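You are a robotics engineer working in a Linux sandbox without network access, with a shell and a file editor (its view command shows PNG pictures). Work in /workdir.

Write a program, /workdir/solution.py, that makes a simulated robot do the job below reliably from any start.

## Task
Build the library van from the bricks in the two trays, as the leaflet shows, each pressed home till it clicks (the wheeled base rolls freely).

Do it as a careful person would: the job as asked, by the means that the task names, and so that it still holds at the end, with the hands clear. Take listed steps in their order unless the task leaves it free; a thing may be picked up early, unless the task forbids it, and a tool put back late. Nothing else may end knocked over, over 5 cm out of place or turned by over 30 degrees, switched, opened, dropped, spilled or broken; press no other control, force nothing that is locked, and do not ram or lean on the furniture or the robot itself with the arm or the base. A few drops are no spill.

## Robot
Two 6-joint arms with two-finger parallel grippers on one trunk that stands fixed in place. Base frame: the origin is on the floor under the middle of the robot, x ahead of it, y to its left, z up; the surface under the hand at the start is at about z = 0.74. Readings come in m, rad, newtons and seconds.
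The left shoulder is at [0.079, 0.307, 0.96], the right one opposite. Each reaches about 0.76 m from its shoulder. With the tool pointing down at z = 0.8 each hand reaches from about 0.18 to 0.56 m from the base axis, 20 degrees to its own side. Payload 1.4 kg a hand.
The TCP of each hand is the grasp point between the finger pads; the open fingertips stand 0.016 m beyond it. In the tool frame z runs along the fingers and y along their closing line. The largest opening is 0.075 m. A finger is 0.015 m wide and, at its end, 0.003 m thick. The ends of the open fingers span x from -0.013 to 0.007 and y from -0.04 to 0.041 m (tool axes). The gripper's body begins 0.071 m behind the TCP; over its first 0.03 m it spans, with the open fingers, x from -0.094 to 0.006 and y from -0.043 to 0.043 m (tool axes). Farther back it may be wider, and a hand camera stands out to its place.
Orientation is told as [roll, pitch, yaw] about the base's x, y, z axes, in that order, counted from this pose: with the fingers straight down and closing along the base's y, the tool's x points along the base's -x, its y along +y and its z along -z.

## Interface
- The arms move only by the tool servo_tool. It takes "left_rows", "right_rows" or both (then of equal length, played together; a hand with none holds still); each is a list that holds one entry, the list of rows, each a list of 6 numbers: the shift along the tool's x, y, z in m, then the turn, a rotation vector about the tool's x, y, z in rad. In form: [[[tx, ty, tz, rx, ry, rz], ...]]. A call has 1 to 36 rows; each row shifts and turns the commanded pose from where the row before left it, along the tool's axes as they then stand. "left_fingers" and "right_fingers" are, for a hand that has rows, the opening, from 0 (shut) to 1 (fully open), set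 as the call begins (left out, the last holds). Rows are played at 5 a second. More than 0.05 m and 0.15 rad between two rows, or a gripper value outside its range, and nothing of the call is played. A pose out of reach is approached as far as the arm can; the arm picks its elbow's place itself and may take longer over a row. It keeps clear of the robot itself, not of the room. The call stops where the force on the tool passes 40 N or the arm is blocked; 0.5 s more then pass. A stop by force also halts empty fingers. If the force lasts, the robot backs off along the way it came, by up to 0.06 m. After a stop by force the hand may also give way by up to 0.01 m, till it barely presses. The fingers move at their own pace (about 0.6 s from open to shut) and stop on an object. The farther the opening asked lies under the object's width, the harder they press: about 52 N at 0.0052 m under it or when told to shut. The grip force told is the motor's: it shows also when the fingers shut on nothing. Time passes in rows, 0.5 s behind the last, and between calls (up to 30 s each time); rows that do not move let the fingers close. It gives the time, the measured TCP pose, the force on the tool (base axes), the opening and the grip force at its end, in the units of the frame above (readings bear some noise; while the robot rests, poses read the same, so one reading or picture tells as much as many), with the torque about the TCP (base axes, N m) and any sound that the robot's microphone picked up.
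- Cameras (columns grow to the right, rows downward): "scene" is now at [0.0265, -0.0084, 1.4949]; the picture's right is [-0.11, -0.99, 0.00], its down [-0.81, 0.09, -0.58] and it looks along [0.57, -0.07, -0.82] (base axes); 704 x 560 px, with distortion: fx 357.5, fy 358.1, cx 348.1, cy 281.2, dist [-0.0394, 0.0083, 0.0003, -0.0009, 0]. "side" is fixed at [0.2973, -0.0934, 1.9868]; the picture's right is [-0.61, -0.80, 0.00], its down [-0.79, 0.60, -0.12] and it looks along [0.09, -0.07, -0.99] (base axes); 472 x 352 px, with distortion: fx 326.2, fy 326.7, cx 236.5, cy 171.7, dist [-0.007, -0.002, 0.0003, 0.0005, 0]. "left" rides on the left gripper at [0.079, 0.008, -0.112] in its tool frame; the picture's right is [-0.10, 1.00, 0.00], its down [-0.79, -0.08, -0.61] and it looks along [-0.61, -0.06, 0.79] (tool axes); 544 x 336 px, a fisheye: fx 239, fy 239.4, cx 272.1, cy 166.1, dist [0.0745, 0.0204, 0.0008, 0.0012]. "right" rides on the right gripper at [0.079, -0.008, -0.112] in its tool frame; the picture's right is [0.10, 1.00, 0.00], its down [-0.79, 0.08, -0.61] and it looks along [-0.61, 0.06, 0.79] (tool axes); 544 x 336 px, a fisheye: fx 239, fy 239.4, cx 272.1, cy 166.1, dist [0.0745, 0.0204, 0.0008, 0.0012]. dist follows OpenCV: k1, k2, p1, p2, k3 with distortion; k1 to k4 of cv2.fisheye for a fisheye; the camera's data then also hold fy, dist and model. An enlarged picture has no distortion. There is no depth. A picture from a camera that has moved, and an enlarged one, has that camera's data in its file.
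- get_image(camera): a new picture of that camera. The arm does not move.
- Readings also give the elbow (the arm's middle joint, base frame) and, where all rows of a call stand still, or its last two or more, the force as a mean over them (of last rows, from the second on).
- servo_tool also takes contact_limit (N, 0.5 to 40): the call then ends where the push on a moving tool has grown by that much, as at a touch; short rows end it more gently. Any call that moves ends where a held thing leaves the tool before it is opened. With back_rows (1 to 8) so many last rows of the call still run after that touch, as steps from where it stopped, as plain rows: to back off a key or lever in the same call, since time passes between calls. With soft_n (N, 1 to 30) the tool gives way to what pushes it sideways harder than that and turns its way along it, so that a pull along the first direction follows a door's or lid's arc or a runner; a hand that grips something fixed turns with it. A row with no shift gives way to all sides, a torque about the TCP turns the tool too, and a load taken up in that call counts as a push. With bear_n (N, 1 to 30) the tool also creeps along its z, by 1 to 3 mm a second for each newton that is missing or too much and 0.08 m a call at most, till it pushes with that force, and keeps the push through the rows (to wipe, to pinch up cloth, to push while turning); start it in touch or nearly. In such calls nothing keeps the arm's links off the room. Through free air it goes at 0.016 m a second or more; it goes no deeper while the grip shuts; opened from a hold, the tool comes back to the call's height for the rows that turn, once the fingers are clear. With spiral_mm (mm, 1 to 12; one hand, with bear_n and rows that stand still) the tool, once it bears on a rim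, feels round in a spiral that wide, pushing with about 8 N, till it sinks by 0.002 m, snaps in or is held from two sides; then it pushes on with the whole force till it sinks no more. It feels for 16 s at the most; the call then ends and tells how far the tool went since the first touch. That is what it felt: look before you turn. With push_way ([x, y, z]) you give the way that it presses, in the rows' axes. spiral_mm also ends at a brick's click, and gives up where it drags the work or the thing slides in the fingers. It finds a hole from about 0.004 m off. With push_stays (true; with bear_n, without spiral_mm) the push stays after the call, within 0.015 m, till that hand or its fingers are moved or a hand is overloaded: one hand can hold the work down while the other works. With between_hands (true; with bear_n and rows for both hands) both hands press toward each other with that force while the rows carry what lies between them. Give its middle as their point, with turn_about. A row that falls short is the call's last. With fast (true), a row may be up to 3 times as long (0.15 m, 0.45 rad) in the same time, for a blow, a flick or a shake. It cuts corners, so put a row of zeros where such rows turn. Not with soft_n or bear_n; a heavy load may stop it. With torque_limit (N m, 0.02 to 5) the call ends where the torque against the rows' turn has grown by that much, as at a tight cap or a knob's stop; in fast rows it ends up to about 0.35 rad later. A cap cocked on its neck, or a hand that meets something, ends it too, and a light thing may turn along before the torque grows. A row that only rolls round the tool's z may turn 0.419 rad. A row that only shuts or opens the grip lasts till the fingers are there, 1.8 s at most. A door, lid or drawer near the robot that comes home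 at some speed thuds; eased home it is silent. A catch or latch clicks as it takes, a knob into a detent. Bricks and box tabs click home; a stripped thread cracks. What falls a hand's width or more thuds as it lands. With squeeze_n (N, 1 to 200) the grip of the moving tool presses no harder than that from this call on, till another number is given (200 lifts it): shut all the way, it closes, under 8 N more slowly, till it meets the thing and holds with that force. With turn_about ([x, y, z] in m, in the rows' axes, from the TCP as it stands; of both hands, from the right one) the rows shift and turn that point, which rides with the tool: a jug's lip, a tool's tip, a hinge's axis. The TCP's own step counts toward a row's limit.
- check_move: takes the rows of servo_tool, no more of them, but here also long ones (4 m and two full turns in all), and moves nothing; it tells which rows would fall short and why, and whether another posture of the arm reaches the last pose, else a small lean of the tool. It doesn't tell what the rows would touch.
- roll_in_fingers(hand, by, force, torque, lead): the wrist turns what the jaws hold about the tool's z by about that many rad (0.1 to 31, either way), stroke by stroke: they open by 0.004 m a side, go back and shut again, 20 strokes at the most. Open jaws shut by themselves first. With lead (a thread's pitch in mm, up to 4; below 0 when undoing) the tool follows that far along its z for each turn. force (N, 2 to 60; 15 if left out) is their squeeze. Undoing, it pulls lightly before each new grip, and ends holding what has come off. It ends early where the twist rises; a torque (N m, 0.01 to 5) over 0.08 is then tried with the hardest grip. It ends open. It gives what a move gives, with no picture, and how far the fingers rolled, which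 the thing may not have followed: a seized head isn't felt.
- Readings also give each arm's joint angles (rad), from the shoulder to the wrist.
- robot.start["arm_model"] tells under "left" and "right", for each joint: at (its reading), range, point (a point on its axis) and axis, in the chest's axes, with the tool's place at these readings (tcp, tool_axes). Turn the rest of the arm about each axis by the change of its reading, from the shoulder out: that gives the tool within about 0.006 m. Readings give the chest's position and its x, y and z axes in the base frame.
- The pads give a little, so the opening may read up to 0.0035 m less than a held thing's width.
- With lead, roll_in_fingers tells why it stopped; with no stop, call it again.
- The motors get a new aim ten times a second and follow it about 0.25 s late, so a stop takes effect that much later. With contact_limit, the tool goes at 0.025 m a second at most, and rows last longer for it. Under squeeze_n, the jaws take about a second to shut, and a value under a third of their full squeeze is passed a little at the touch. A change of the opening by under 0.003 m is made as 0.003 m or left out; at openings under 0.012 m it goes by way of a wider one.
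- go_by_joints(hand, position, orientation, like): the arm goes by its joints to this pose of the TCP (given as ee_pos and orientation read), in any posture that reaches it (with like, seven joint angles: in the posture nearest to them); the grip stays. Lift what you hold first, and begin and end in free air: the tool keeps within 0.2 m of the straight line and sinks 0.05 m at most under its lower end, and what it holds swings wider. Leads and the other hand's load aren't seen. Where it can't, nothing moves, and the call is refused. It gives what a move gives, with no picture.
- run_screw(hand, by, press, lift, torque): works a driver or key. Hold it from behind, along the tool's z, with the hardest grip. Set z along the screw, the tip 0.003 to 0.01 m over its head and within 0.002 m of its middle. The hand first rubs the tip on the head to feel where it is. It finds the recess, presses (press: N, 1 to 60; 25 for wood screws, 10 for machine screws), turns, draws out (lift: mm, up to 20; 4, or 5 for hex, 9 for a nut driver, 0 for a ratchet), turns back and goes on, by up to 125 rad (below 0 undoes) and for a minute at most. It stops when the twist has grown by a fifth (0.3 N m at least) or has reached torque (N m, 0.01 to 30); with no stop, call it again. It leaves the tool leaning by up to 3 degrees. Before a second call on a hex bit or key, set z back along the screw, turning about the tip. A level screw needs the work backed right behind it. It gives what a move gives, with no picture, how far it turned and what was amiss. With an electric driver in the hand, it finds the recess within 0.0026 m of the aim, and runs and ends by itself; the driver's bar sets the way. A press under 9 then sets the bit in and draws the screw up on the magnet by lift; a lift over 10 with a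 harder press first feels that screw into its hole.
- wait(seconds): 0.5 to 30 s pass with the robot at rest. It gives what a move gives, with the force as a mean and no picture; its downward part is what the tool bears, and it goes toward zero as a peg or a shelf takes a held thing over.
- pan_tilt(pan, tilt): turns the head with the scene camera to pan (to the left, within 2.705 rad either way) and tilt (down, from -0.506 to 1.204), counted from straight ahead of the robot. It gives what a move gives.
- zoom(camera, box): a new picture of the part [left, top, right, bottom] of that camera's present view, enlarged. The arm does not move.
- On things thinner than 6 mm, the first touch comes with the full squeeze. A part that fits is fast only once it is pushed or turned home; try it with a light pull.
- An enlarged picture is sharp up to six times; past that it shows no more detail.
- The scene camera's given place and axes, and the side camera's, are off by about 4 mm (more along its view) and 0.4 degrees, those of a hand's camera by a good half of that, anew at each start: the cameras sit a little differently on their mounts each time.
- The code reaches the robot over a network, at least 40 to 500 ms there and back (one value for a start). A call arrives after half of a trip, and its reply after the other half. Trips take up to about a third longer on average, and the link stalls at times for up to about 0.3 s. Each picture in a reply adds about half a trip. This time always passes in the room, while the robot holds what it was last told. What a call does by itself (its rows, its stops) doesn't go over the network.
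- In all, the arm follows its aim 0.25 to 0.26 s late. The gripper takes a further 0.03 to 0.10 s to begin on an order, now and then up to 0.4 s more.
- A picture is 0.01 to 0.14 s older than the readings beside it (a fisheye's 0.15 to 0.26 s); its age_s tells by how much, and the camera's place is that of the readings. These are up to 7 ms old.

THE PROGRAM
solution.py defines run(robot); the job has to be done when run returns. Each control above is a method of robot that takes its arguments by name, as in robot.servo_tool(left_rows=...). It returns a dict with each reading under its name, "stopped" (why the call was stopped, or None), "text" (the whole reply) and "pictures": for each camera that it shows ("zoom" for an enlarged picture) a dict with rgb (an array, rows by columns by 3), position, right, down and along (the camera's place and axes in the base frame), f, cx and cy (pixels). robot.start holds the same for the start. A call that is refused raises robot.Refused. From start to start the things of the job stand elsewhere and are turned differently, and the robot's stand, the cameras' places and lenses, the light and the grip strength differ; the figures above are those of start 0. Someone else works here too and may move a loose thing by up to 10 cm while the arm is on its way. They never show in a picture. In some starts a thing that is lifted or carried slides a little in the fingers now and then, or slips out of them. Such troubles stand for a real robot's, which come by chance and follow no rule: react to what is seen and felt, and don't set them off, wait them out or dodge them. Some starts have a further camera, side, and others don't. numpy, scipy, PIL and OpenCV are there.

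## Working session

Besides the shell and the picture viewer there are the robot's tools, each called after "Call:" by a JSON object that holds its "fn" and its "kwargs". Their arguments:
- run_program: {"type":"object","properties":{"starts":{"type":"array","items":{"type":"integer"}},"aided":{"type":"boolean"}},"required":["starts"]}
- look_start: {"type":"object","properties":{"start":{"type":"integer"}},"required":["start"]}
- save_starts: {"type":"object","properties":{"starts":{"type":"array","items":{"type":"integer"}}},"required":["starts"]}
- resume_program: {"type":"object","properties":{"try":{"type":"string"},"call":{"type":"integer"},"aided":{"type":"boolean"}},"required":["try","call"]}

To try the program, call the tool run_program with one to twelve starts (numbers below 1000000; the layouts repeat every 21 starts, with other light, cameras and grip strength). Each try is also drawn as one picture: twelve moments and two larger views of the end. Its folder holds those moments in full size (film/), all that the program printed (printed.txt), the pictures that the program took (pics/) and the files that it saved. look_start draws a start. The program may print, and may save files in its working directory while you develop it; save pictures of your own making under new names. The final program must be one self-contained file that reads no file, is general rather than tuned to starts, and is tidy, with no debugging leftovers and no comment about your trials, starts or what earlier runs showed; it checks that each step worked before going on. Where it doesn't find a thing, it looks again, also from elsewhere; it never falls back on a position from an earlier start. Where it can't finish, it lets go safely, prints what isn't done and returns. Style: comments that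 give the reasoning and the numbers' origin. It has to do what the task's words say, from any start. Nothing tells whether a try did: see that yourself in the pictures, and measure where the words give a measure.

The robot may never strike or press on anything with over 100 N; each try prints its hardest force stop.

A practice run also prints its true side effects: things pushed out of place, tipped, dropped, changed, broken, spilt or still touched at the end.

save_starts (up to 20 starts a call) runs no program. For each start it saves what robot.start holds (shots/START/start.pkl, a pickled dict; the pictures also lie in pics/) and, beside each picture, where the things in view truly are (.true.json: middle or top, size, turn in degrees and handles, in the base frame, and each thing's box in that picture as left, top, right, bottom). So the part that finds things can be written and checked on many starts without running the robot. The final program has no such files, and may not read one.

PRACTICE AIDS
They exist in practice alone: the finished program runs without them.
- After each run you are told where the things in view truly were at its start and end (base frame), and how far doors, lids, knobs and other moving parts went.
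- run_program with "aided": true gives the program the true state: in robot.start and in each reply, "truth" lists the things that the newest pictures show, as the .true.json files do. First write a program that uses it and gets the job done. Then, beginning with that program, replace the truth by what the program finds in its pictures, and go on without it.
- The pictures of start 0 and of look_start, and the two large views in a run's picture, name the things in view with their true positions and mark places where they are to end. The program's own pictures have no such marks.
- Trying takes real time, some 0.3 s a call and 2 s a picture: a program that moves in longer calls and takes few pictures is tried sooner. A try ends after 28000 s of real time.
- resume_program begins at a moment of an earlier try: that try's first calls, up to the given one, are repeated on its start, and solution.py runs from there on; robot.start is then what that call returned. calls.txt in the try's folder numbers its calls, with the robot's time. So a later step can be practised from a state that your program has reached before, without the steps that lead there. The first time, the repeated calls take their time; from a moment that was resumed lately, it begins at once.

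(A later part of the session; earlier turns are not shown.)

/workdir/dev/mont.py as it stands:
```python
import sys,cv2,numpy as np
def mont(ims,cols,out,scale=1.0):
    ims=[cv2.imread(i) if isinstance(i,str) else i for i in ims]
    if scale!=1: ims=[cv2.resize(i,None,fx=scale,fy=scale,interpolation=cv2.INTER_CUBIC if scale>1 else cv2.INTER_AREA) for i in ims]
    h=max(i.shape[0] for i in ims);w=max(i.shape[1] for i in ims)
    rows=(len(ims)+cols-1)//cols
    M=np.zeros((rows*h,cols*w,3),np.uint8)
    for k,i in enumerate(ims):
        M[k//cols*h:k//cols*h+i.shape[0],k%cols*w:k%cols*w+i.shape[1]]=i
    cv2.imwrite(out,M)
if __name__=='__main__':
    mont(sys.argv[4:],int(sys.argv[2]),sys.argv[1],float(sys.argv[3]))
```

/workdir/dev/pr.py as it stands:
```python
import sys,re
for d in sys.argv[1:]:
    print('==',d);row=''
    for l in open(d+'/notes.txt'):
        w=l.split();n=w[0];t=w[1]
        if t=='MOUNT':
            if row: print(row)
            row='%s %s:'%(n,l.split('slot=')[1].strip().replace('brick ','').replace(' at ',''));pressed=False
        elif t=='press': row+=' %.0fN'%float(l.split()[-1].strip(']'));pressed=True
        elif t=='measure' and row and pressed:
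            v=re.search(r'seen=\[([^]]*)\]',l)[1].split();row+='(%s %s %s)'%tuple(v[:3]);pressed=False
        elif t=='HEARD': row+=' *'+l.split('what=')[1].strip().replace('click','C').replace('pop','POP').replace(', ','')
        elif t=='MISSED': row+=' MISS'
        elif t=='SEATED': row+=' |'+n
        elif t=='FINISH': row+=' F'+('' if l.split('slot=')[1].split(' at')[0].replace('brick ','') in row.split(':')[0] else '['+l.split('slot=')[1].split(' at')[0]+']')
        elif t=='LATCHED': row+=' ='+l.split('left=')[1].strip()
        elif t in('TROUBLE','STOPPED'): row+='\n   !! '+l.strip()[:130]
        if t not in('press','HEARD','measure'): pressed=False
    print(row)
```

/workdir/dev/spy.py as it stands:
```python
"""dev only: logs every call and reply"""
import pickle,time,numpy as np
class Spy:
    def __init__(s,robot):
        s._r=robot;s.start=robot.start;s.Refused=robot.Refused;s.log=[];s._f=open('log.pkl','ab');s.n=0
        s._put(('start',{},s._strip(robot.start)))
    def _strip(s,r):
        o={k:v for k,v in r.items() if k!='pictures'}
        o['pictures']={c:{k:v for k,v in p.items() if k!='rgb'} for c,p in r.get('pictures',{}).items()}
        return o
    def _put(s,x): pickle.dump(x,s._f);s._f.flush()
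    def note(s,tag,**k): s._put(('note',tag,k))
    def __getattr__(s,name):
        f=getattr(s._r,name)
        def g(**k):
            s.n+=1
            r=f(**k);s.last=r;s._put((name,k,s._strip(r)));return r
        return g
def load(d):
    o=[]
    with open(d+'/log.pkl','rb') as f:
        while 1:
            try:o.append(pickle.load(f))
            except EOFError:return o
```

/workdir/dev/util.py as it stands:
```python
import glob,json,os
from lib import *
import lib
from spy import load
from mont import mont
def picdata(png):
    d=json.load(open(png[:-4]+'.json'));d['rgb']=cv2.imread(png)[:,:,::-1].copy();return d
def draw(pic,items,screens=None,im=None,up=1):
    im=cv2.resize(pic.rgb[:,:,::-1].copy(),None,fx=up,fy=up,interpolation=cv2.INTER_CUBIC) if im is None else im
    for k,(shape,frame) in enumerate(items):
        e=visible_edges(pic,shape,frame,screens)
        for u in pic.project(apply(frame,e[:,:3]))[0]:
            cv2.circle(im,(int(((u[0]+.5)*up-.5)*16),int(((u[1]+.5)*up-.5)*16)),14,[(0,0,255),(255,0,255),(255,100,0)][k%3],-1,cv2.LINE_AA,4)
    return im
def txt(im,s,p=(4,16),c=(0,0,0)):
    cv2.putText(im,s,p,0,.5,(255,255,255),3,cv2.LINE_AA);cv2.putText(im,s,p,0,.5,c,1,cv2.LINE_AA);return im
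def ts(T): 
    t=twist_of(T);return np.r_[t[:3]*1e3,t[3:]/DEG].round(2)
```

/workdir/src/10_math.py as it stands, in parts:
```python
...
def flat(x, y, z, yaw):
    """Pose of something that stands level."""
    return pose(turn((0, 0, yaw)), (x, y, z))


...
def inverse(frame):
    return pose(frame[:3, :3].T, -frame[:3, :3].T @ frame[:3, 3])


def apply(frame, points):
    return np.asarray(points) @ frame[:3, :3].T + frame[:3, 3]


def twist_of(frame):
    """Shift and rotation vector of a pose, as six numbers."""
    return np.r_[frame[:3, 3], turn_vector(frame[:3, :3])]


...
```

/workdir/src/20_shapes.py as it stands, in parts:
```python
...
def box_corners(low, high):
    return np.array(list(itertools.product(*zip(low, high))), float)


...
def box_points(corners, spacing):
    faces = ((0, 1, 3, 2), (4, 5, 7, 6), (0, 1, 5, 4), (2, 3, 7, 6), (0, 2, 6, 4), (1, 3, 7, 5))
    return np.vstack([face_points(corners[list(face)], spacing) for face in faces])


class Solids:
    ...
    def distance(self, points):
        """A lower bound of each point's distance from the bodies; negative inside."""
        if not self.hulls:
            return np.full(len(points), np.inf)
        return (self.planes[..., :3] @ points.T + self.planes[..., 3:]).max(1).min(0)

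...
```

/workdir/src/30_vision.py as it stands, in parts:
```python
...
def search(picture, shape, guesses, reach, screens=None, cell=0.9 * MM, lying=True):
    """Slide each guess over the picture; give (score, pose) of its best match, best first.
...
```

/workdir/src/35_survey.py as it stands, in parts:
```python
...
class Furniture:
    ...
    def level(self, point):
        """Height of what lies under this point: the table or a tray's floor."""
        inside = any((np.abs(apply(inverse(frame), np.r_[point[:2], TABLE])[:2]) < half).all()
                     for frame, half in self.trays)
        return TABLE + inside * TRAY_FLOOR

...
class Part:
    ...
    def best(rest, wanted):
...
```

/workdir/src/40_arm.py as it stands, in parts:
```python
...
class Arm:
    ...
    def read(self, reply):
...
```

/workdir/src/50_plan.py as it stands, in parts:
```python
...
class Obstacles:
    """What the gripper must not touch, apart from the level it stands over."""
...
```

```bash
cd /workdir && cat dev/dry.py; ls dev/surveys; cat dev/plot.py | head -40
```

```text
import sys,time,pickle; sys.path.insert(0,'/workdir/dev')
from util import *
import lib
os.chdir('/tmp')
class R: pass
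class Dry(Job):
    def pick(s,hand,part,grip):
        hand.held,hand.hold,hand.opening=part,squared(inverse(grip.tool),part.shape),grip.width
        s.log.append('%s:%s%s'%(hand.name[0].upper(),part.colour[:2],part.kind[0]+part.kind[-3::2])+('(%.1f r%.2f)'%(grip.cost,hand.link.reach(part.middle)) if grip.cost>2.5 else ''))
    def put_down(s,hand,frame):
        hand.held.frame=s.furniture.settled(hand.held.shape,frame);hand.held=None;s.log[-1]+='>'
    def mount(s,slot):
        p=s.builder.held;s.builder.held=None;s.parts.remove(p);s.mounted.append(slot);s.van.shape=s.van.shape.joined(p.shape,slot.frame);s.sounds['click']+=1
        if not s.pressing_places(slot): s.log[-1]+='[nopress]'
        s.log[-1]+='*'
    def travel(s,*a): pass
    def locate(s,h,p,r):
        if r==.025: s.log.append('(PULL %s)'%p)
    def listen(s): return True
for n in sys.argv[1:]:
    r=R();r.start=pickle.load(open(f'/workdir/shots/{int(n)%21}/start.pkl','rb'));j=Dry(r);Hand.command=lambda *a,**k:0;j.log=[];t=time.time()
    j.furniture,j.parts=pickle.load(open(f'/workdir/dev/surveys/{n}.pkl','rb'));j.van=j.parts[0]
    for p in j.parts: p.shape=SHAPES[p.kind]
    j.choose_site()
    try:
        for i in range(80):
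            if j.step(): break
    except Trouble as e: j.log.append('!!'+str(e))
    print(n,j.builder.name,'moves',len(j.log),'mounted',len(j.mounted),'%.0fs'%(time.time()-t),' '.join(x for x in j.log if '(' in x or '!' in x or '[' in x),flush=True)
    if len(j.mounted)<20: print('   ',' '.join(j.log[-12:]))
0.pkl
1.pkl
2.pkl
25.pkl
3.pkl
31.pkl
32.pkl
33.pkl
35.pkl
36.pkl
37.pkl
38.pkl
39.pkl
40.pkl
5.pkl
6.pkl
7.pkl
8.pkl
import cv2,numpy as np
COL=[(200,0,0),(0,0,220),(0,150,0),(0,140,220),(160,0,160),(90,90,90)]
def plot(series,title='',w=420,h=240,line=True):
    im=np.full((h,w,3),255,np.uint8)
    X=np.concatenate([np.asarray(s[0],float) for s in series]);Y=np.concatenate([np.asarray(s[1],float) for s in series])
    x0,x1,y0,y1=X.min(),X.max()+1e-9,Y.min(),Y.max()+1e-9
    f=lambda x,y:(int(40+(x-x0)/(x1-x0)*(w-50)),int(h-20-(y-y0)/(y1-y0)*(h-40)))
    if y0<0<y1: cv2.line(im,f(x0,0),f(x1,0),(200,200,200))
    for k,(x,y) in enumerate(series):
        P=[f(a,b) for a,b in zip(x,y)]
        for p in P: cv2.circle(im,p,1,COL[k%6],-1)
        if line:
            for a,b in zip(P,P[1:]): cv2.line(im,a,b,COL[k%6],1,cv2.LINE_AA)
    for t,p in ((title,(45,12)),('%.3g'%y1,(0,24)),('%.3g'%y0,(0,h-20)),('%.3g'%x0,(40,h-4)),('%.3g'%x1,(w-45,h-4))): cv2.putText(im,t,p,0,.4,(0,0,0),1,cv2.LINE_AA)
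    return im
```

View /workdir/runs/029_start29/film.png

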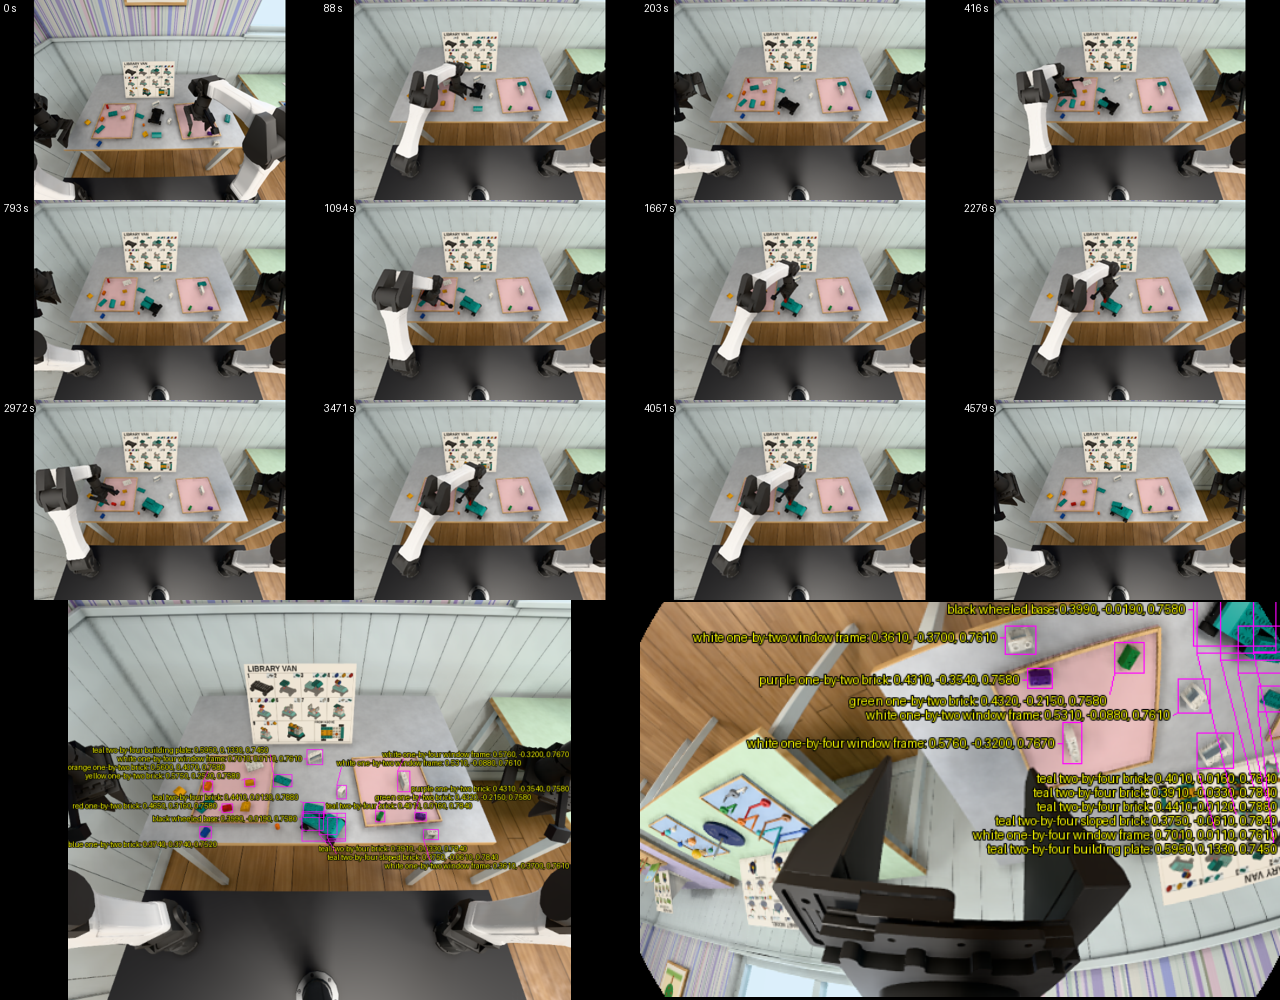

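```bash
cd /workdir && cat > dev/k1.py <<'E'
import sys,time,pickle,glob; sys.path.insert(0,'/workdir/dev')
from util import *
outline = box_points(box_corners((-0.08, -0.047, 5 * MM), (0.08, 0.047, 6 * MM)), 0.01)
for f in sorted(glob.glob('/workdir/dev/surveys/*.pkl'),key=lambda f:int(f.split('/')[-1][:-4])%21):
    fu,parts=pickle.load(open(f,'rb'));fixed=Obstacles(fu.solids);best={}
    for side in(1,-1):
        sh=np.array([0.0625,0.307*side])
        for x in np.arange(.24,.52,.01):
          for y in np.arange(-.45,.451,.01):
            reach=np.hypot(x-sh[0],y-sh[1])
            if not .28<reach<.47: continue
            for dev in(0,10,-10,20,-20,30,-30):
                k=('tray' if fu.level((x,y))>TABLE else 'table',abs(dev))
                if k[0]=='table' and abs(y)>.2: k=('wide',abs(dev))
                if k in best and best[k][0]<reach: continue
                site=flat(x,y,TABLE,math.atan2(y-sh[1],x-sh[0])+math.pi/2+dev*DEG);P=apply(site,outline)
                if P[:,0].min()<fu.front+.02 or fixed.distance(P).min()<5*MM: continue
                best[k]=(reach,x,y)
    print(int(f.split('/')[-1][:-4])%21,'front %.3f'%fu.front,'trays',[(t[0][:2,3].round(2).tolist(),t[1].round(3).tolist()) for t in fu.trays],' | '.join('%s%d %.3f'%(*k,v[0]) for k,v in sorted(best.items()) if k[0]=='table' or k[1]==0))
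E
python dev/k1.py; python - <<'E'
import sys,pickle,glob; sys.path.insert(0,'/workdir/dev')
from util import *
for d in sorted(glob.glob('/workdir/runs/029*')):
    o=[];m=-1
    for f in sorted(glob.glob(d+'/ck/*.pkl'))[1:]:
        S=pickle.load(open(f,'rb'))
        if len(S['mounted'])>max(m,0):
            m=len(S['mounted']);t=twist_of(inverse(S['site'])@S['parts'][S['van']].frame);o.append('%d,%d'%(t[0]*1e3,t[1]*1e3))
    print(d[-7:],*o)
E
```

```text
0 front 0.292 trays [([0.51, 0.21], [0.157, 0.136]), ([0.53, -0.4], [0.155, 0.134])] table0 0.359 | table10 0.346 | table20 0.337 | table30 0.337 | tray0 0.374 | wide0 0.357
1 front 0.292 trays [([0.49, 0.25], [0.158, 0.136]), ([0.55, -0.39], [0.154, 0.135])] table0 0.359 | table10 0.350 | table20 0.341 | table30 0.341 | tray0 0.339
2 front 0.250 trays [([0.46, 0.3], [0.157, 0.136]), ([0.47, -0.3], [0.157, 0.135])] table0 0.380 | table10 0.380 | table20 0.373 | table30 0.365 | tray0 0.308
3 front 0.242 trays [([0.46, 0.3], [0.155, 0.135]), ([0.49, -0.33], [0.153, 0.133])] table0 0.343 | table10 0.335 | table20 0.321 | table30 0.312 | tray0 0.308
4 front 0.246 trays [([0.51, 0.25], [0.158, 0.136]), ([0.5, -0.37], [0.147, 0.135])] table0 0.332 | table10 0.319 | table20 0.310 | table30 0.302 | tray0 0.359
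5 front 0.294 trays [([0.52, 0.36], [0.158, 0.137]), ([0.51, -0.25], [0.155, 0.133])] table0 0.386 | table10 0.377 | table20 0.364 | table30 0.355 | tray0 0.358
6 front 0.300 trays [([0.58, 0.35], [0.161, 0.139]), ([0.56, -0.26], [0.159, 0.137])] table0 0.386 | table10 0.372 | table20 0.364 | table30 0.350 | tray0 0.398
7 front 0.242 trays [([0.47, 0.19], [0.157, 0.135]), ([0.5, -0.41], [0.156, 0.135])] table0 0.301 | table10 0.288 | table20 0.283 | table30 0.283 | tray0 0.351 | wide0 0.296
8 front 0.342 trays [([0.56, 0.31], [0.158, 0.136]), ([0.56, -0.28], [0.156, 0.135])] table0 0.454 | table10 0.446 | table20 0.437 | table30 0.423 | tray0 0.398
10 front 0.290 trays [([0.51, 0.36], [0.157, 0.137]), ([0.51, -0.24], [0.155, 0.132])] table0 0.386 | table10 0.377 | table20 0.364 | table30 0.346 | tray0 0.358
11 front 0.238 trays [([0.51, 0.22], [0.155, 0.134]), ([0.5, -0.4], [0.155, 0.135])] table0 0.314 | table10 0.301 | table20 0.292 | table30 0.283 | tray0 0.361 | wide0 0.312
12 front 0.288 trays [([0.52, 0.18], [0.156, 0.135]), ([0.53, -0.34], [0.155, 0.135])] table0 0.377 | table10 0.364 | table20 0.355 | table30 0.346 | tray0 0.388 | wide0 0.337
14 front 0.292 trays [([0.51, 0.21], [0.157, 0.135]), ([0.5, -0.39], [0.155, 0.134])] table0 0.363 | table10 0.354 | table20 0.341 | table30 0.341 | tray0 0.360 | wide0 0.353
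15 front 0.248 trays [([0.49, 0.31], [0.156, 0.135]), ([0.47, -0.29], [0.156, 0.127])] table0 0.374 | table10 0.366 | table20 0.359 | table30 0.344 | tray0 0.308
16 front 0.294 trays [([0.51, 0.21], [0.157, 0.135]), ([0.52, -0.42], [0.154, 0.134])] table0 0.355 | table10 0.342 | table20 0.333 | table30 0.337 | tray0 0.374 | wide0 0.353
17 front 0.242 trays [([0.46, 0.31], [0.158, 0.137]), ([0.46, -0.3], [0.157, 0.135])] table0 0.373 | table10 0.373 | table20 0.365 | table30 0.357 | tray0 0.308
18 front 0.236 trays [([0.46, 0.36], [0.157, 0.137]), ([0.48, -0.27], [0.156, 0.124])] table0 0.335 | table10 0.335 | table20 0.326 | table30 0.312 | tray0 0.308
19 front 0.242 trays [([0.46, 0.21], [0.157, 0.135]), ([0.46, -0.4], [0.155, 0.136])] table0 0.323 | table10 0.314 | table20 0.292 | table30 0.288 | tray0 0.324 | wide0 0.308
start27 -2,0 -1,0 0,0 -1,0 -2,0 -3,0 -1,0 7,0 2,0 0,0 0,0 1,0 3,0
start29 0,-2 5,-1 -20,-4 -16,-2
start42 0,1 2,0 -3,0 -6,2 -7,2 -7,3 -9,4 -12,5 -9,6 -13,6 -14,7 -12,6 -9,6 -10,5 -11,4 -18,5 -17,5 -15,7 -21,7 -21,8
start44
start52 0,1 0,3 2,4 1,14 2,14 4,15 7,10 5,11 7,10 5,11 5,11 9,12 10,13
start53 2,1 1,3 4,2 5,2 2,2 3,3 6,4 7,4 10,5 12,4 15,4 21,3 19,3 20,5 22,5 24,7 21,4 16,5 16,5 15,6
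start54 1,2 -2,1 -4,3 -5,3 -5,3 -4,3 -4,3 -2,4 -4,3 -5,3 -8,3 -7,4 -7,5 -9,2
start56 1,0 4,0 1,1 -1,1 -2,1 -6,1 -6,1 -4,2 -7,2 -4,1 -5,1 -4,2 0,2
start58 0,0 0,0 -1,0 -4,0 -4,-1 -7,0 -8,1 -6,2 -10,1 -11,0 -11,2 -9,0 -9,1 60,-15 61,-17 58,-15 56,-15 57,-14 55,-14 55,-13
start61 1,2 4,3 1,3 0,3 -1,3 0,3 -2,3 0,3 -2,2 -3,4 -5,2 -9,3 -6,4 -8,4 -4,4 -2,5 -4,4 -3,4 90,-5 85,-3
```

```bash
cd /workdir && python dev/pr.py runs/029_start27 runs/029_start54 runs/029_start52 | cut -c1-600 | grep -v "^[0-9]* teal 2x4"; grep -h "FINISH.*\(-3.5\|(-3,\)" runs/029*/notes.txt
```

```text
== runs/029_start27
290 teal slope 2x4(3, 0): *C 26N(0.4 0.1 -0.2) |312 =0
342 red 1x2(-2.5, 0): *C 10N(-0.3 0.0 -0.2) |379 =0
392 yellow 1x2(-1.5, 0): *C 9N(0.1 -0.6 -0.5) |421 =0
434 blue 1x2(-0.5, 0): 11N(-0.0 -0.6 3.1) 15N(-0.1 -0.7 2.9) *C 19N(-0.0 -0.2 -0.4) |455 =0
467 green 1x2(-2.5, 0): 8N(0.4 -0.1 2.3) 15N(0.4 -0.2 2.4) 21N(0.4 -0.1 2.1) MISS 10N(0.7 0.2 2.3) 14N(0.7 0.3 2.2) 21N(0.7 0.3 2.2) MISS 11N(0.6 -0.1 2.3) 15N(0.6 -0.1 2.2) 21N(0.6 -0.1 2.2) MISS 10N(0.6 -0.4 2.3) 15N(0.6 -0.4 2.3) 22N(0.5 -0.4 2.2) MISS 10N(0.8 0.4 2.4) 15N(0.8 0.4 2.4) 20N(0.7 0.4 2.3) MISS 10N(0.6 -0.4 2.5) 16N(0.6 -0.4 2.5) 21N(0.6 -0.4 2.4) MISS 10N(0.5 0.7 2.4) 15N(0.5 0.7 2.4) 21N(0.5 0.7 2.4) MISS 11N(1.0 -0.9 2.5) 14N(1.0 -0.9 2.4) 22N(0.9 -0.9 2.5) MISS 10N(-0.3 1.1 -1.4) |794 F *C 10N =0
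839 purple 1x2(-1.5, 0): *C 9N(-0.0 -0.6 -0.6) |862 =0
890 orange 1x2(-0.5, 0): 12N(-0.8 -0.7 3.1) 16N(-0.8 -0.6 3.3) MISS *C 9N(0.0 -1.0 -1.2) |930 =0
963 white window 1x2(1, 1.5): *C 9N(0.4 0.1 -0.2) |1003 =0
1040 white window 1x2(1, -1.5): *C 9N(0.4 0.3 -0.4) |1071 =0
1084 white window 1x4(-3.5, 0): 15N(0.1 0.6 -0.6) |1111 F *C 16N =0
   !! 1127 TROUBLE what=the white window 1x4 lies otherwise than was thought
   !! 1146 TROUBLE what=the white window 1x4 lies otherwise than was thought
   !! 1155 TROUBLE what=the fingers missed the white window 1x4
   !! 1169 TROUBLE what=the white window 1x4 lies otherwise than was thought
   !! 1209 TROUBLE what=the white window 1x4 does not sit in the fingers as it should
   !! 1210 TROUBLE what=there is no room to set the white window 1x4 down
   !! 1211 TROUBLE what=there is no room to set the white window 1x4 down
   !! 1212 TROUBLE what=there is no room to set the white window 1x4 down
   !! 1213 TROUBLE what=there is no room to set the white window 1x4 down
== runs/029_start54
224 teal slope 2x4(3, 0): *C 26N(0.2 0.1 0.1) |263 =0
283 red 1x2(-2.5, 0): *C 8N(0.0 0.5 -0.4) |308 =0
335 yellow 1x2(-1.5, 0): *C 9N(0.0 -0.4 -0.3) |366 =0
399 blue 1x2(-0.5, 0): *C 10N(0.1 -0.5 -0.6) |418 =0
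432 green 1x2(-2.5, 0): 12N(-0.0 -0.0 3.2) 14N(-0.0 -0.0 3.2) 20N(-0.0 -0.0 3.2) MISS 10N(-0.0 -0.0 3.2) 15N(-0.1 -0.0 3.1) 20N(-0.1 -0.0 3.2) MISS 12N(0.5 0.1 3.2) 15N(0.5 0.1 3.2) 20N(0.5 0.1 3.2) MISS *C 10N(-0.7 0.1 -1.0) |524 =0
556 purple 1x2(-1.5, 0): *C 9N(-0.0 -0.3 -0.3) |587 =0
622 orange 1x2(-0.5, 0): *C 9N(0.0 -0.5 -0.4) |657 =0
671 white window 1x2(1, 1.5): 9N(0.3 0.1 -0.1) |695 F *C 12N =0
718 white window 1x2(1, -1.5): *C 8N(0.7 0.0 -0.9) |737 =0
758 white window 1x4(-3.5, 0): *C 14N(0.0 0.6 -0.8) |785 =0
818 white window 1x4(2.5, 0): 15N(-0.2 -0.5 -0.4) |841 F *C 16N =0
== runs/029_start52
   !! 247 TROUBLE what=the teal slope 2x4 has to be taken in another way
   !! 272 TROUBLE what=the teal slope 2x4 lies otherwise than was thought
   !! 318 TROUBLE what=the teal slope 2x4 lies otherwise than was thought
353 teal slope 2x4(3, 0): *C 27N(0.1 -0.2 -0.5) |374 =0
390 red 1x2(-2.5, 0): *C 11N(-0.0 0.6 -0.2) |413 =0
429 yellow 1x2(-1.5, 0): 9N(-0.1 -0.3 -0.1) |462 F *C 10N =0
502 blue 1x2(-0.5, 0): *C 10N(0.0 -0.2 -0.2) |530 =0
560 green 1x2(-2.5, 0): 12N(0.0 -0.1 3.3) MISS 9N(0.1 0.8 -0.7) |609 F *C 12N =0
654 purple 1x2(-1.5, 0): *C 10N(-0.3 -0.4 -0.5) |693 =0
706 orange 1x2(-0.5, 0): *C 9N(-0.0 -0.3 -0.6) |737 =0
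771 white window 1x2(1, -1.5): 10N(0.4 0.2 -0.2) |803 F *C 11N =0
855 white window 1x2(1, 1.5): 9N(0.4 -0.1 -0.5) |877 F *C 12N =0
904 white window 1x4(-3.5, 0): *C 15N(0.1 0.5 -0.9) |935 *POP F *C -0N =0
   !! 963 TROUBLE what=the white window 1x4 lies otherwise than was thought
   !! 968 STOPPED why=stopped in row 7 (left hand): the force on the tool passed its limit at 46 N (the readings are from after the stop
   !! 968 TROUBLE what=the left arm was stopped: stopped in row 7 (left hand): the force on the tool passed its limit at 46 N (the readi
   !! 980 TROUBLE what=the van is not to be seen
   !! 989 TROUBLE what=the van is not to be seen
   !! 998 TROUBLE what=the van is not to be seen
   !! 1007 TROUBLE what=the van is not to be seen
   !! 1016 TROUBLE what=the van is not to be seen
1114 FINISH slot=white window 1x4 at (-3.5, 0) at=[0.0 0.0 58.7 127.3 -127.3 -0.0] opening=0.013
1083 FINISH slot=yellow slope 2x2 at (-3, 0) at=[-8.0 0.0 39.5 0.0 180.0 0.0] opening=0.013
938 FINISH slot=white window 1x4 at (-3.5, 0) at=[0.0 0.0 58.7 127.3 -127.3 -0.0] opening=0.013
797 FINISH slot=white window 1x4 at (-3.5, 0) at=[0.0 0.0 58.7 127.3 -127.3 -0.0] opening=0.013
825 FINISH slot=white window 1x4 at (-3.5, 0) at=[0.0 0.0 58.7 127.3 127.3 0.0] opening=0.013
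878 FINISH slot=white window 1x4 at (-3.5, 0) at=[0.0 0.0 58.7 127.3 127.3 0.0] opening=0.013
912 FINISH slot=white window 1x4 at (-3.5, 0) at=[0.0 0.0 58.7 127.3 -127.3 -0.0] opening=0.013
946 FINISH slot=white window 1x4 at (-3.5, 0) at=[0.0 0.0 58.7 127.3 -127.3 -0.0] opening=0.013
894 FINISH slot=white window 1x4 at (-3.5, 0) at=[0.0 0.0 58.7 127.3 -127.3 -0.0] opening=0.013
1140 FINISH slot=yellow slope 2x2 at (-3, 0) at=[-8.0 0.0 39.5 180.0 -0.0 0.0] opening=0.013
```

```bash
cd /workdir && cat > dev/q1.py <<'E'
import sys,re,glob,numpy as np,collections
R=[]
for d in sorted(glob.glob('/workdir/runs/0[12]*')):
    try: L=open(d+'/notes.txt').read().splitlines()
    except: continue
    cur=None
    for l in L:
        t=l.split()[1]
        if t=='MOUNT': cur=dict(d=d[-11:],slot=l.split('slot=')[1],miss=[],last=None);pr=False
        elif cur is None: continue
        elif t=='press': pr=True
        elif t=='measure':
            v=np.array(re.search(r'seen=\[([^]]*)\]',l)[1].split(),float)
            if pr: cur['pressed']=v
            cur['last']=v;pr=False
        elif t=='MISSED' and 'pressed' in cur: cur['miss'].append(cur['pressed'])
        elif t=='SEATED' and 'view=' in l:
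            w=np.array(re.search(r'view=\[([^]]*)\]',l)[1].split(),float);w/=np.linalg.norm(w)
            f=lambda v:(-v[:2]@w,v[:2]@(w[1],-w[0]),v[2] if len(v)>2 else 0)
            sp=np.array(re.search(r'spot=\[([^]]*)\]',l)[1].split(),float)
            R.append((cur['d'],cur['slot'].split(' at')[0],f(cur['pressed']),f(sp),[f(m) for m in cur['miss']]));cur=None
R=[r for r in R if abs(r[2][0])<2 and r[2][2]<1.2]
K=collections.defaultdict(list)
for r in R: K[r[1]].append(r[2])
for k,v in K.items(): v=np.array(v);print('%-20s'%k,len(v),'mean',v.mean(0).round(2),'sd',v.std(0).round(2))
A=np.array([r[2] for r in R]);p=np.polyfit(A[:,2],A[:,0],1);print(p,(A[:,0]-np.polyval(p,A[:,2])).std())
for r in R:
    if r[4]: print(r[0],r[1],'seat',np.round(r[2],1),'spot',np.round(r[3][:2],1),'miss',' '.join('(%.1f %.1f %.1f)'%m for m in r[4][:7]))
D=collections.defaultdict(list)
for r in R: D[r[0]].append(r)
for d,v in D.items(): print(d,' '.join('%s%.1f'%(r[1][0]+r[1].split()[1][0],r[2][0]) for r in v))
E
python dev/q1.py
```

```text
teal brick 2x4       47 mean [0.25 0.04 0.  ] sd [0.23 0.13 0.26]
teal slope 2x4       16 mean [ 0.15  0.06 -0.13] sd [0.35 0.2  0.36]
red brick 1x2        14 mean [ 0.34 -0.01 -0.11] sd [0.19 0.07 0.3 ]
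yellow brick 1x2     12 mean [ 0.42  0.02 -0.16] sd [0.16 0.08 0.26]
blue brick 1x2       12 mean [ 0.23  0.04 -0.36] sd [0.22 0.11 0.35]
green brick 1x2      11 mean [ 0.77  0.05 -0.82] sd [0.2  0.15 0.3 ]
purple brick 1x2     11 mean [ 0.41 -0.   -0.28] sd [0.16 0.14 0.19]
orange brick 1x2     11 mean [ 0.36  0.02 -0.46] sd [0.31 0.11 0.35]
white window 1x2     22 mean [ 0.34 -0.03 -0.28] sd [0.26 0.19 0.29]
white window 1x4     19 mean [ 0.54 -0.04 -0.46] sd [0.15 0.09 0.35]
teal plate 2x4       10 mean [ 0.29  0.06 -0.32] sd [0.12 0.08 0.1 ]
white plate 3x4      5 mean [ 0.52  0.02 -0.82] sd [0.56 0.22 1.05]
yellow slope 2x2     10 mean [ 0.27  0.06 -0.07] sd [0.25 0.11 0.51]
orange round 1x1     4 mean [ 1.05  0.16 -1.25] sd [0.08 0.07 0.23]
[-0.47163199  0.23622077] 0.21474989087199864
/023_start2 red brick 1x2 seat [ 0.5  0.  -0.3] spot [0.2 0.1] miss (-0.9 -0.5 3.8)
/023_start3 red brick 1x2 seat [ 0.3  0.1 -0.1] spot [ 0.4 -0.1] miss (-0.6 -0.2 3.9)
/023_start3 green brick 1x2 seat [ 0.8  0.1 -0.4] spot [-0. -0.] miss (-0.2 -0.1 3.6)
/023_start5 teal brick 2x4 seat [ 0.6  0.2 -0.8] spot [ 0.4 -0. ] miss (-0.2 0.0 3.6)
/025_start3 green brick 1x2 seat [ 1.1  0.1 -1. ] spot [ 0.4 -0.1] miss (-0.1 -0.4 3.3)
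029_start27 green brick 1x2 seat [ 1.1  0.3 -1.4] spot [1.  0.4] miss (-0.1 -0.4 2.1) (0.3 -0.7 2.2) (-0.1 -0.6 2.2) (-0.4 -0.5 2.2) (0.4 -0.7 2.3) (-0.4 -0.6 2.4) (0.7 -0.5 2.4)
029_start27 orange brick 1x2 seat [ 1.   0.  -1.2] spot [0.8 0. ] miss (0.6 -0.8 3.3)
029_start42 teal plate 2x4 seat [ 0.5  0.  -0.5] spot [0.6 0.1] miss (-0.2 -0.1 3.4)
029_start42 orange round 1x1 seat [ 1.   0.3 -1. ] spot [ 0.5 -0. ] miss (0.1 0.4 3.1) (0.1 0.4 3.0)
029_start52 green brick 1x2 seat [ 0.8 -0.1 -0.7] spot [ 0.4 -0.1] miss (-0.1 0.0 3.3)
029_start53 red brick 1x2 seat [ 0.4 -0.   0. ] spot [ 0.3 -0.1] miss (0.1 0.2 3.3)
029_start53 green brick 1x2 seat [ 0.7  0.1 -0.7] spot [0.4 0.2] miss (-0.1 0.4 3.4)
029_start53 white window 1x2 seat [ 0.3 -0.4  0. ] spot [ 0.9 -0. ] miss (-0.1 -0.1 4.5) (0.3 0.1 4.1) (0.2 0.4 3.9)
029_start53 orange round 1x1 seat [ 1.   0.1 -1.1] spot [ 0.6 -0.3] miss (0.1 0.5 3.1) (0.3 0.5 3.0)
029_start54 green brick 1x2 seat [ 0.7 -0.1 -1. ] spot [ 1.  -0.1] miss (0.0 0.0 3.2) (0.1 0.0 3.2) (-0.5 -0.1 3.2)
029_start58 orange round 1x1 seat [ 1.2  0.2 -1.6] spot [ 1.  -0.3] miss (0.1 0.5 2.3) (0.1 0.5 2.3) (-0.4 0.2 2.3) (0.7 0.6 2.3) (-0.4 0.5 2.5)
029_start61 red brick 1x2 seat [ 0.7  0.1 -0.7] spot [0.5 0.2] miss (-0.1 -0.3 3.6)
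029_start61 orange round 1x1 seat [ 1.   0.1 -1.3] spot [ 0.6 -0.1] miss (0.2 -0.0 2.8) (0.1 0.1 2.8) (-0.1 0.5 2.7)
/022_start1 tb0.5 tb0.0 tb0.6 ts0.3
/023_start1 tb0.5 tb0.1 tb0.8 ts0.1 rb0.1
/023_start2 tb0.4 tb0.0 tb0.7 ts-0.8 rb0.5 yb0.6 bb0.2
/023_start3 tb0.2 tb0.0 tb0.6 ts-0.6 rb0.3 yb0.5 bb0.2 gb0.8 pb0.3 ob0.0 ww0.5 ww0.4 ww0.6 ww0.7
/023_start5 tb0.2 tb0.1 tb0.6 ts0.7 rb0.4 yb0.3 bb-0.1 gb0.9 pb0.2 ob0.3 ww0.3 ww0.7 ww0.6 ww0.7
/025_start3 tb0.2 tb-0.1 tb0.1 ts0.2 rb0.2 yb0.3 bb0.2 gb1.1 pb0.3 ob0.2 ww0.3 ww0.4 ww0.4 ww0.3
/025_start7 tb0.4 tb0.1 tb0.1 ts0.3 rb0.1
/027_start3 tp0.4 tp0.2 wp1.3 ys0.3 ys-0.0
029_start27 tb0.3 tb0.0 tb0.3 ts0.4 rb0.3 yb0.6 bb0.2 gb1.1 pb0.6 ob1.0 ww0.4 ww0.4 ww0.6
029_start29 tb0.4 tb0.5 ts0.3
029_start42 tb0.1 tb-0.3 tb0.1 ts0.1 rb0.3 yb0.4 bb0.1 gb0.5 pb0.5 ob0.3 ww-0.6 ww0.5 ww0.6 ww0.3 tp0.5 tp0.2 wp0.1 ys-0.0 ys0.5 or1.0
029_start52 tb0.5 tb0.1 tb0.2 ts0.1 rb0.6 yb0.3 bb0.2 gb0.8 pb0.4 ob0.3 ww0.4 ww0.4 ww0.5
029_start53 tb0.3 tb0.2 tb0.3 ts0.3 rb0.4 yb0.7 bb0.8 gb0.7 pb0.7 ob0.9 ww0.3 ww0.3 ww0.6 ww0.5 tp0.4 tp0.2 wp0.0 ys0.6 ys0.5 or1.0
029_start54 tb0.3 tb0.1 tb0.1 ts0.2 rb0.5 yb0.4 bb0.5 gb0.7 pb0.3 ob0.5 ww0.3 ww0.7 ww0.6 ww0.5
029_start56 tb0.3 tb-0.0 tb0.2 ts0.3 rb-0.0 yb0.4 bb0.2 gb0.5 pb0.6 ob0.2 ww0.2 ww0.6 ww0.6
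029_start58 tb0.3 tb0.0 tb0.5 ts0.2 rb0.4 yb0.1 bb0.0 gb0.6 pb0.2 ob0.0 ww0.0 ww0.2 ww0.7 ww0.5 tp0.4 tp0.1 wp0.1 ys-0.1 ys0.1 or1.2
029_start61 tb0.2 tb0.1 tb0.5 ts0.3 rb0.7 yb0.5 bb0.3 gb0.8 pb0.4 ob0.3 ww0.5 ww0.4 ww0.8 ww0.2 tp0.2 tp0.3 wp1.1 ys0.6 ys0.2 or1.0
```

```bash
cd /workdir && awk '$1>=1123' runs/029_start27/notes.txt | cut -c1-210; cd runs/029_start27/fits; python ../../../dev/mont.py /tmp/m.png 4 0.6 $(ls | awk '$1+0>=1125' | head -16)
```

```text
1124 LATCHED left=0
1124 ck real=2360 cpu=159 mounted=13
1124 PICK hand=left part=white window 1x4 cost=0 reach=0.488
1124 travel hand=left route=3 room=12.6
1127 locate hand=left part=white window 1x4 score=0.687 miss=[-7.7 -0.8 45.0 179.2 1.5 -0.3]
1127 TROUBLE what=the white window 1x4 lies otherwise than was thought
1127 ck real=2369 cpu=161 mounted=13
1127 PICK hand=right part=white window 1x4 cost=1.33 reach=0.486
1127 travel hand=left route=1 room=20.2
1128 travel hand=right route=1 room=26
1130 locate hand=right part=white window 1x4 score=0.662 miss=[1.5 -1.8 4.5 1.0 0.3 -0.2]
1132 locate hand=right part=white window 1x4 score=0.6 miss=[1.4 -0.6 0.0 -0.1 0.2 0.0]
1132   above miss=[1.2 0.0 -26.2 -0.1 0.0 -0.1] room=7
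1133   at grip miss=[0.8 -0.4 -0.6 -0.1 -0.0 -0.3] force=[-0.6 0.1 -1.2]
1134   shut miss=[0.8 -0.4 -0.6 -0.1 -0.0 -0.3] force=[-1.6 -1.3 -0.1] opening=0.0146
1136 hold score=0.712 miss=[0.2 0.4 0.4 0.4 -0.2 0.5] opening=0.0146 hold=[-5.1 0.0 5.8 61.6 -0.0 169.1]
1136 PUT hand=right part=white window 1x4 at=[462.6 24.1 771.9 -78.0 63.4 79.0]
1136 travel hand=right route=4 room=18.5
1139 hold score=0.775 miss=[-0.2 0.0 0.0 -0.2 -0.0 -0.1] opening=0.0146 hold=[-5.0 -0.4 6.2 -61.7 -0.4 -168.5]
1140   down miss=[-1.2 3.2 1.6 -0.4 -0.1 -0.9] force=[0.9 -0.6 -0.3]
1143 locate hand=right part=white window 1x4 score=0.538 miss=[5.6 -2.0 6.7 -0.6 0.2 0.6]
1143 ck real=2400 cpu=162 mounted=13
1143 PICK hand=left part=white window 1x4 cost=1.5 reach=0.471
1143 travel hand=right route=1 room=26
1144 travel hand=left route=3 room=10.7
1146 locate hand=left part=white window 1x4 score=0.601 miss=[-0.0 4.1 72.4 0.1 -179.7 -3.1]
1146 TROUBLE what=the white window 1x4 lies otherwise than was thought
1146 ck real=2407 cpu=163 mounted=13
1146 PICK hand=left part=white window 1x4 cost=0 reach=0.447
1146 travel hand=left route=1 room=9.45
1148 locate hand=left part=white window 1x4 score=0.287 miss=[2.9 0.6 1.8 -2.3 -0.1 0.4]
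1150 locate hand=left part=white window 1x4 score=0.289 miss=[-2.5 -0.8 2.0 -0.1 -0.0 0.1]
1150   above miss=[2.0 -0.7 -29.3 0.0 0.0 -0.3] room=7
1152 locate hand=left part=white window 1x4 score=0.288 miss=[-0.6 -0.7 -0.6 -1.1 0.0 0.2]
1152   above miss=[-1.0 -0.0 -26.7 0.2 0.0 -1.0] room=7
1153   at grip miss=[-1.5 0.7 -3.9 0.1 -0.0 -1.1] force=[4.3 -2.5 0.8]
1154   at grip miss=[-0.3 1.5 -1.6 -0.4 -0.2 0.0] force=[3.8 -2.9 0.9]
1155   shut miss=[-0.8 1.2 -1.7 -0.5 -0.1 0.2] force=[-1 0.3 0.2] opening=0
1155 TROUBLE what=the fingers missed the white window 1x4
1155 ck real=2425 cpu=168 mounted=13
1157 travel hand=left route=1 room=11.1
1167 SURVEY missing=[] lying=['white window 1x4']
1167 PICK hand=left part=white window 1x4 cost=1.5 reach=0.476
1167 travel hand=left route=1 room=9.61
1169 locate hand=left part=white window 1x4 score=0.547 miss=[3.9 -4.3 73.1 0.4 -179.6 -7.6]
1169 TROUBLE what=the white window 1x4 lies otherwise than was thought
1169 ck real=2473 cpu=188 mounted=13
1169 PICK hand=right part=white window 1x4 cost=1.5 reach=0.561
1169 travel hand=left route=1 room=9.6
1170 travel hand=right route=1 room=26
1172 locate hand=right part=white window 1x4 score=0.659 miss=[5.7 5.5 39.7 7.7 -0.1 0.3]
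1174 locate hand=right part=white window 1x4 score=0.552 miss=[-0.3 -0.2 -1.7 -0.3 -0.3 0.1]
1174   above miss=[4.4 -0.6 -28.0 -0.1 0.3 0.3] room=7
1176 locate hand=right part=white window 1x4 score=0.594 miss=[0.2 0.8 -0.4 0.5 0.0 -0.1]
1176   above miss=[1.2 -2.3 -25.5 0.6 -0.2 0.4] room=7
1178 locate hand=right part=white window 1x4 score=0.562 miss=[1.3 -0.5 -1.6 0.1 0.1 0.1]
1178   above miss=[2.4 -0.6 -26.1 -0.2 -0.4 0.1] room=7
1180 locate hand=right part=white window 1x4 score=0.592 miss=[-2.0 0.9 1.7 -0.4 0.0 -0.2]
1180   above miss=[-0.6 -0.1 -26.2 -0.2 -0.1 0.1] room=7
1181   at grip miss=[-1.9 0.1 -0.2 -0.2 -0.3 0.1] force=[-1.1 -0.3 -0.4]
1182   shut miss=[-2.3 -0.3 -0.4 -0.1 -0.3 0.1] force=[0.9 0.6 0.6] opening=0.0146
1184 hold score=0.589 miss=[0.8 -0.2 -1.5 -0.4 -0.1 -0.5] opening=0.0146 hold=[6.9 0.0 41.3 -0.0 135.3 -0.0]
1184 PUT hand=right part=white window 1x4 at=[473.0 60.2 740.2 0.4 0.2 -70.0]
1184 travel hand=right route=5 room=20.3
1187 hold score=0.719 miss=[-0.2 -0.1 -0.1 0.1 0.2 0.2] opening=0.0146 hold=[5.3 -0.2 41.9 -0.8 135.2 0.3]
1188   down miss=[1.2 4.2 -2.7 -0.6 -0.2 -0.3] force=[-1.8 -1.1 0.4]
1191 locate hand=right part=white window 1x4 score=0.676 miss=[-3.5 0.4 -3.8 -1.0 0.4 -3.2]
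1191 ck real=2510 cpu=190 mounted=13
1191 PICK hand=left part=white window 1x4 cost=1.07 reach=0.48
1191 travel hand=right route=1 room=25.5
1192 travel hand=left route=1 room=26
1194 locate hand=left part=white window 1x4 score=0.469 miss=[3.5 7.8 1.5 1.0 -0.3 0.1]
1196 locate hand=left part=white window 1x4 score=0.466 miss=[1.2 -0.8 0.9 0.0 -0.1 -0.0]
1196   above miss=[-1.0 1.9 -25.3 -0.3 -0.1 -0.2] room=5.7
1198 locate hand=left part=white window 1x4 score=0.533 miss=[-2.3 -3.1 -2.8 -0.5 0.4 -0.1]
1198   above miss=[-2.9 -1.6 -28.2 0.3 -0.5 -0.1] room=5.7
1200 locate hand=left part=white window 1x4 score=0.476 miss=[1.9 3.2 2.7 0.5 -0.4 0.1]
1200   above miss=[4.8 4.3 -20.6 -1.1 1.1 -0.0] room=5.7
1202 locate hand=left part=white window 1x4 score=0.487 miss=[0.4 -0.6 -1.0 -0.0 0.0 -0.1]
1202   above miss=[-3.3 -1.3 -30.1 0.6 -0.6 0.0] room=5.7
1204 locate hand=left part=white window 1x4 score=0.462 miss=[-0.7 0.0 0.9 -0.1 0.0 0.1]
1204   above miss=[0.9 1.6 -24.7 -0.3 0.3 -0.1] room=5.7
1205   at grip miss=[4.1 -2.5 3.0 0.3 0.6 0.2] force=[-1.2 -1.1 -0.5]
1206   at grip miss=[2.1 2.3 0.6 -0.4 0.6 -0.1] force=[-1.9 0.7 0.1]
1207   shut miss=[1.8 2.1 0.2 -0.4 0.6 -0.1] force=[0.1 -0.3 0.2] opening=0.0736
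1209 hold score=0.0588 miss=[-3.1 5.5 16.4 21.0 2.5 1.1] opening=0.0736 hold=[-1.2 0.0 36.2 -127.0 127.0 -0.7]
1209 TROUBLE what=the white window 1x4 does not sit in the fingers as it should
1209 ck real=2537 cpu=192 mounted=13
1210 TROUBLE what=there is no room to set the white window 1x4 down
1210 ck real=2540 cpu=192 mounted=13
1211 TROUBLE what=there is no room to set the white window 1x4 down
1211 ck real=2543 cpu=192 mounted=13
1212 TROUBLE what=there is no room to set the white window 1x4 down
1212 ck real=2546 cpu=193 mounted=13
1213 TROUBLE what=there is no room to set the white window 1x4 down
```

View /tmp/m.png

```text
read_image /tmp/m.png failed: ret.returncode=1, ret.stderr=b'convert: the picture is 5140x1536 pixels; each side may be at most 4096\n'
```

```bash
cd /workdir/runs/029_start27/fits; python ../../../dev/mont.py /tmp/m.png 4 0.6 1127.jpg 1130.jpg 1136.jpg 1143.jpg 1146.jpg 1148.jpg 1169.jpg 1172.jpg 1191.jpg 1194.jpg 1204.jpg 1209.jpg
```

```text
(no output)
```

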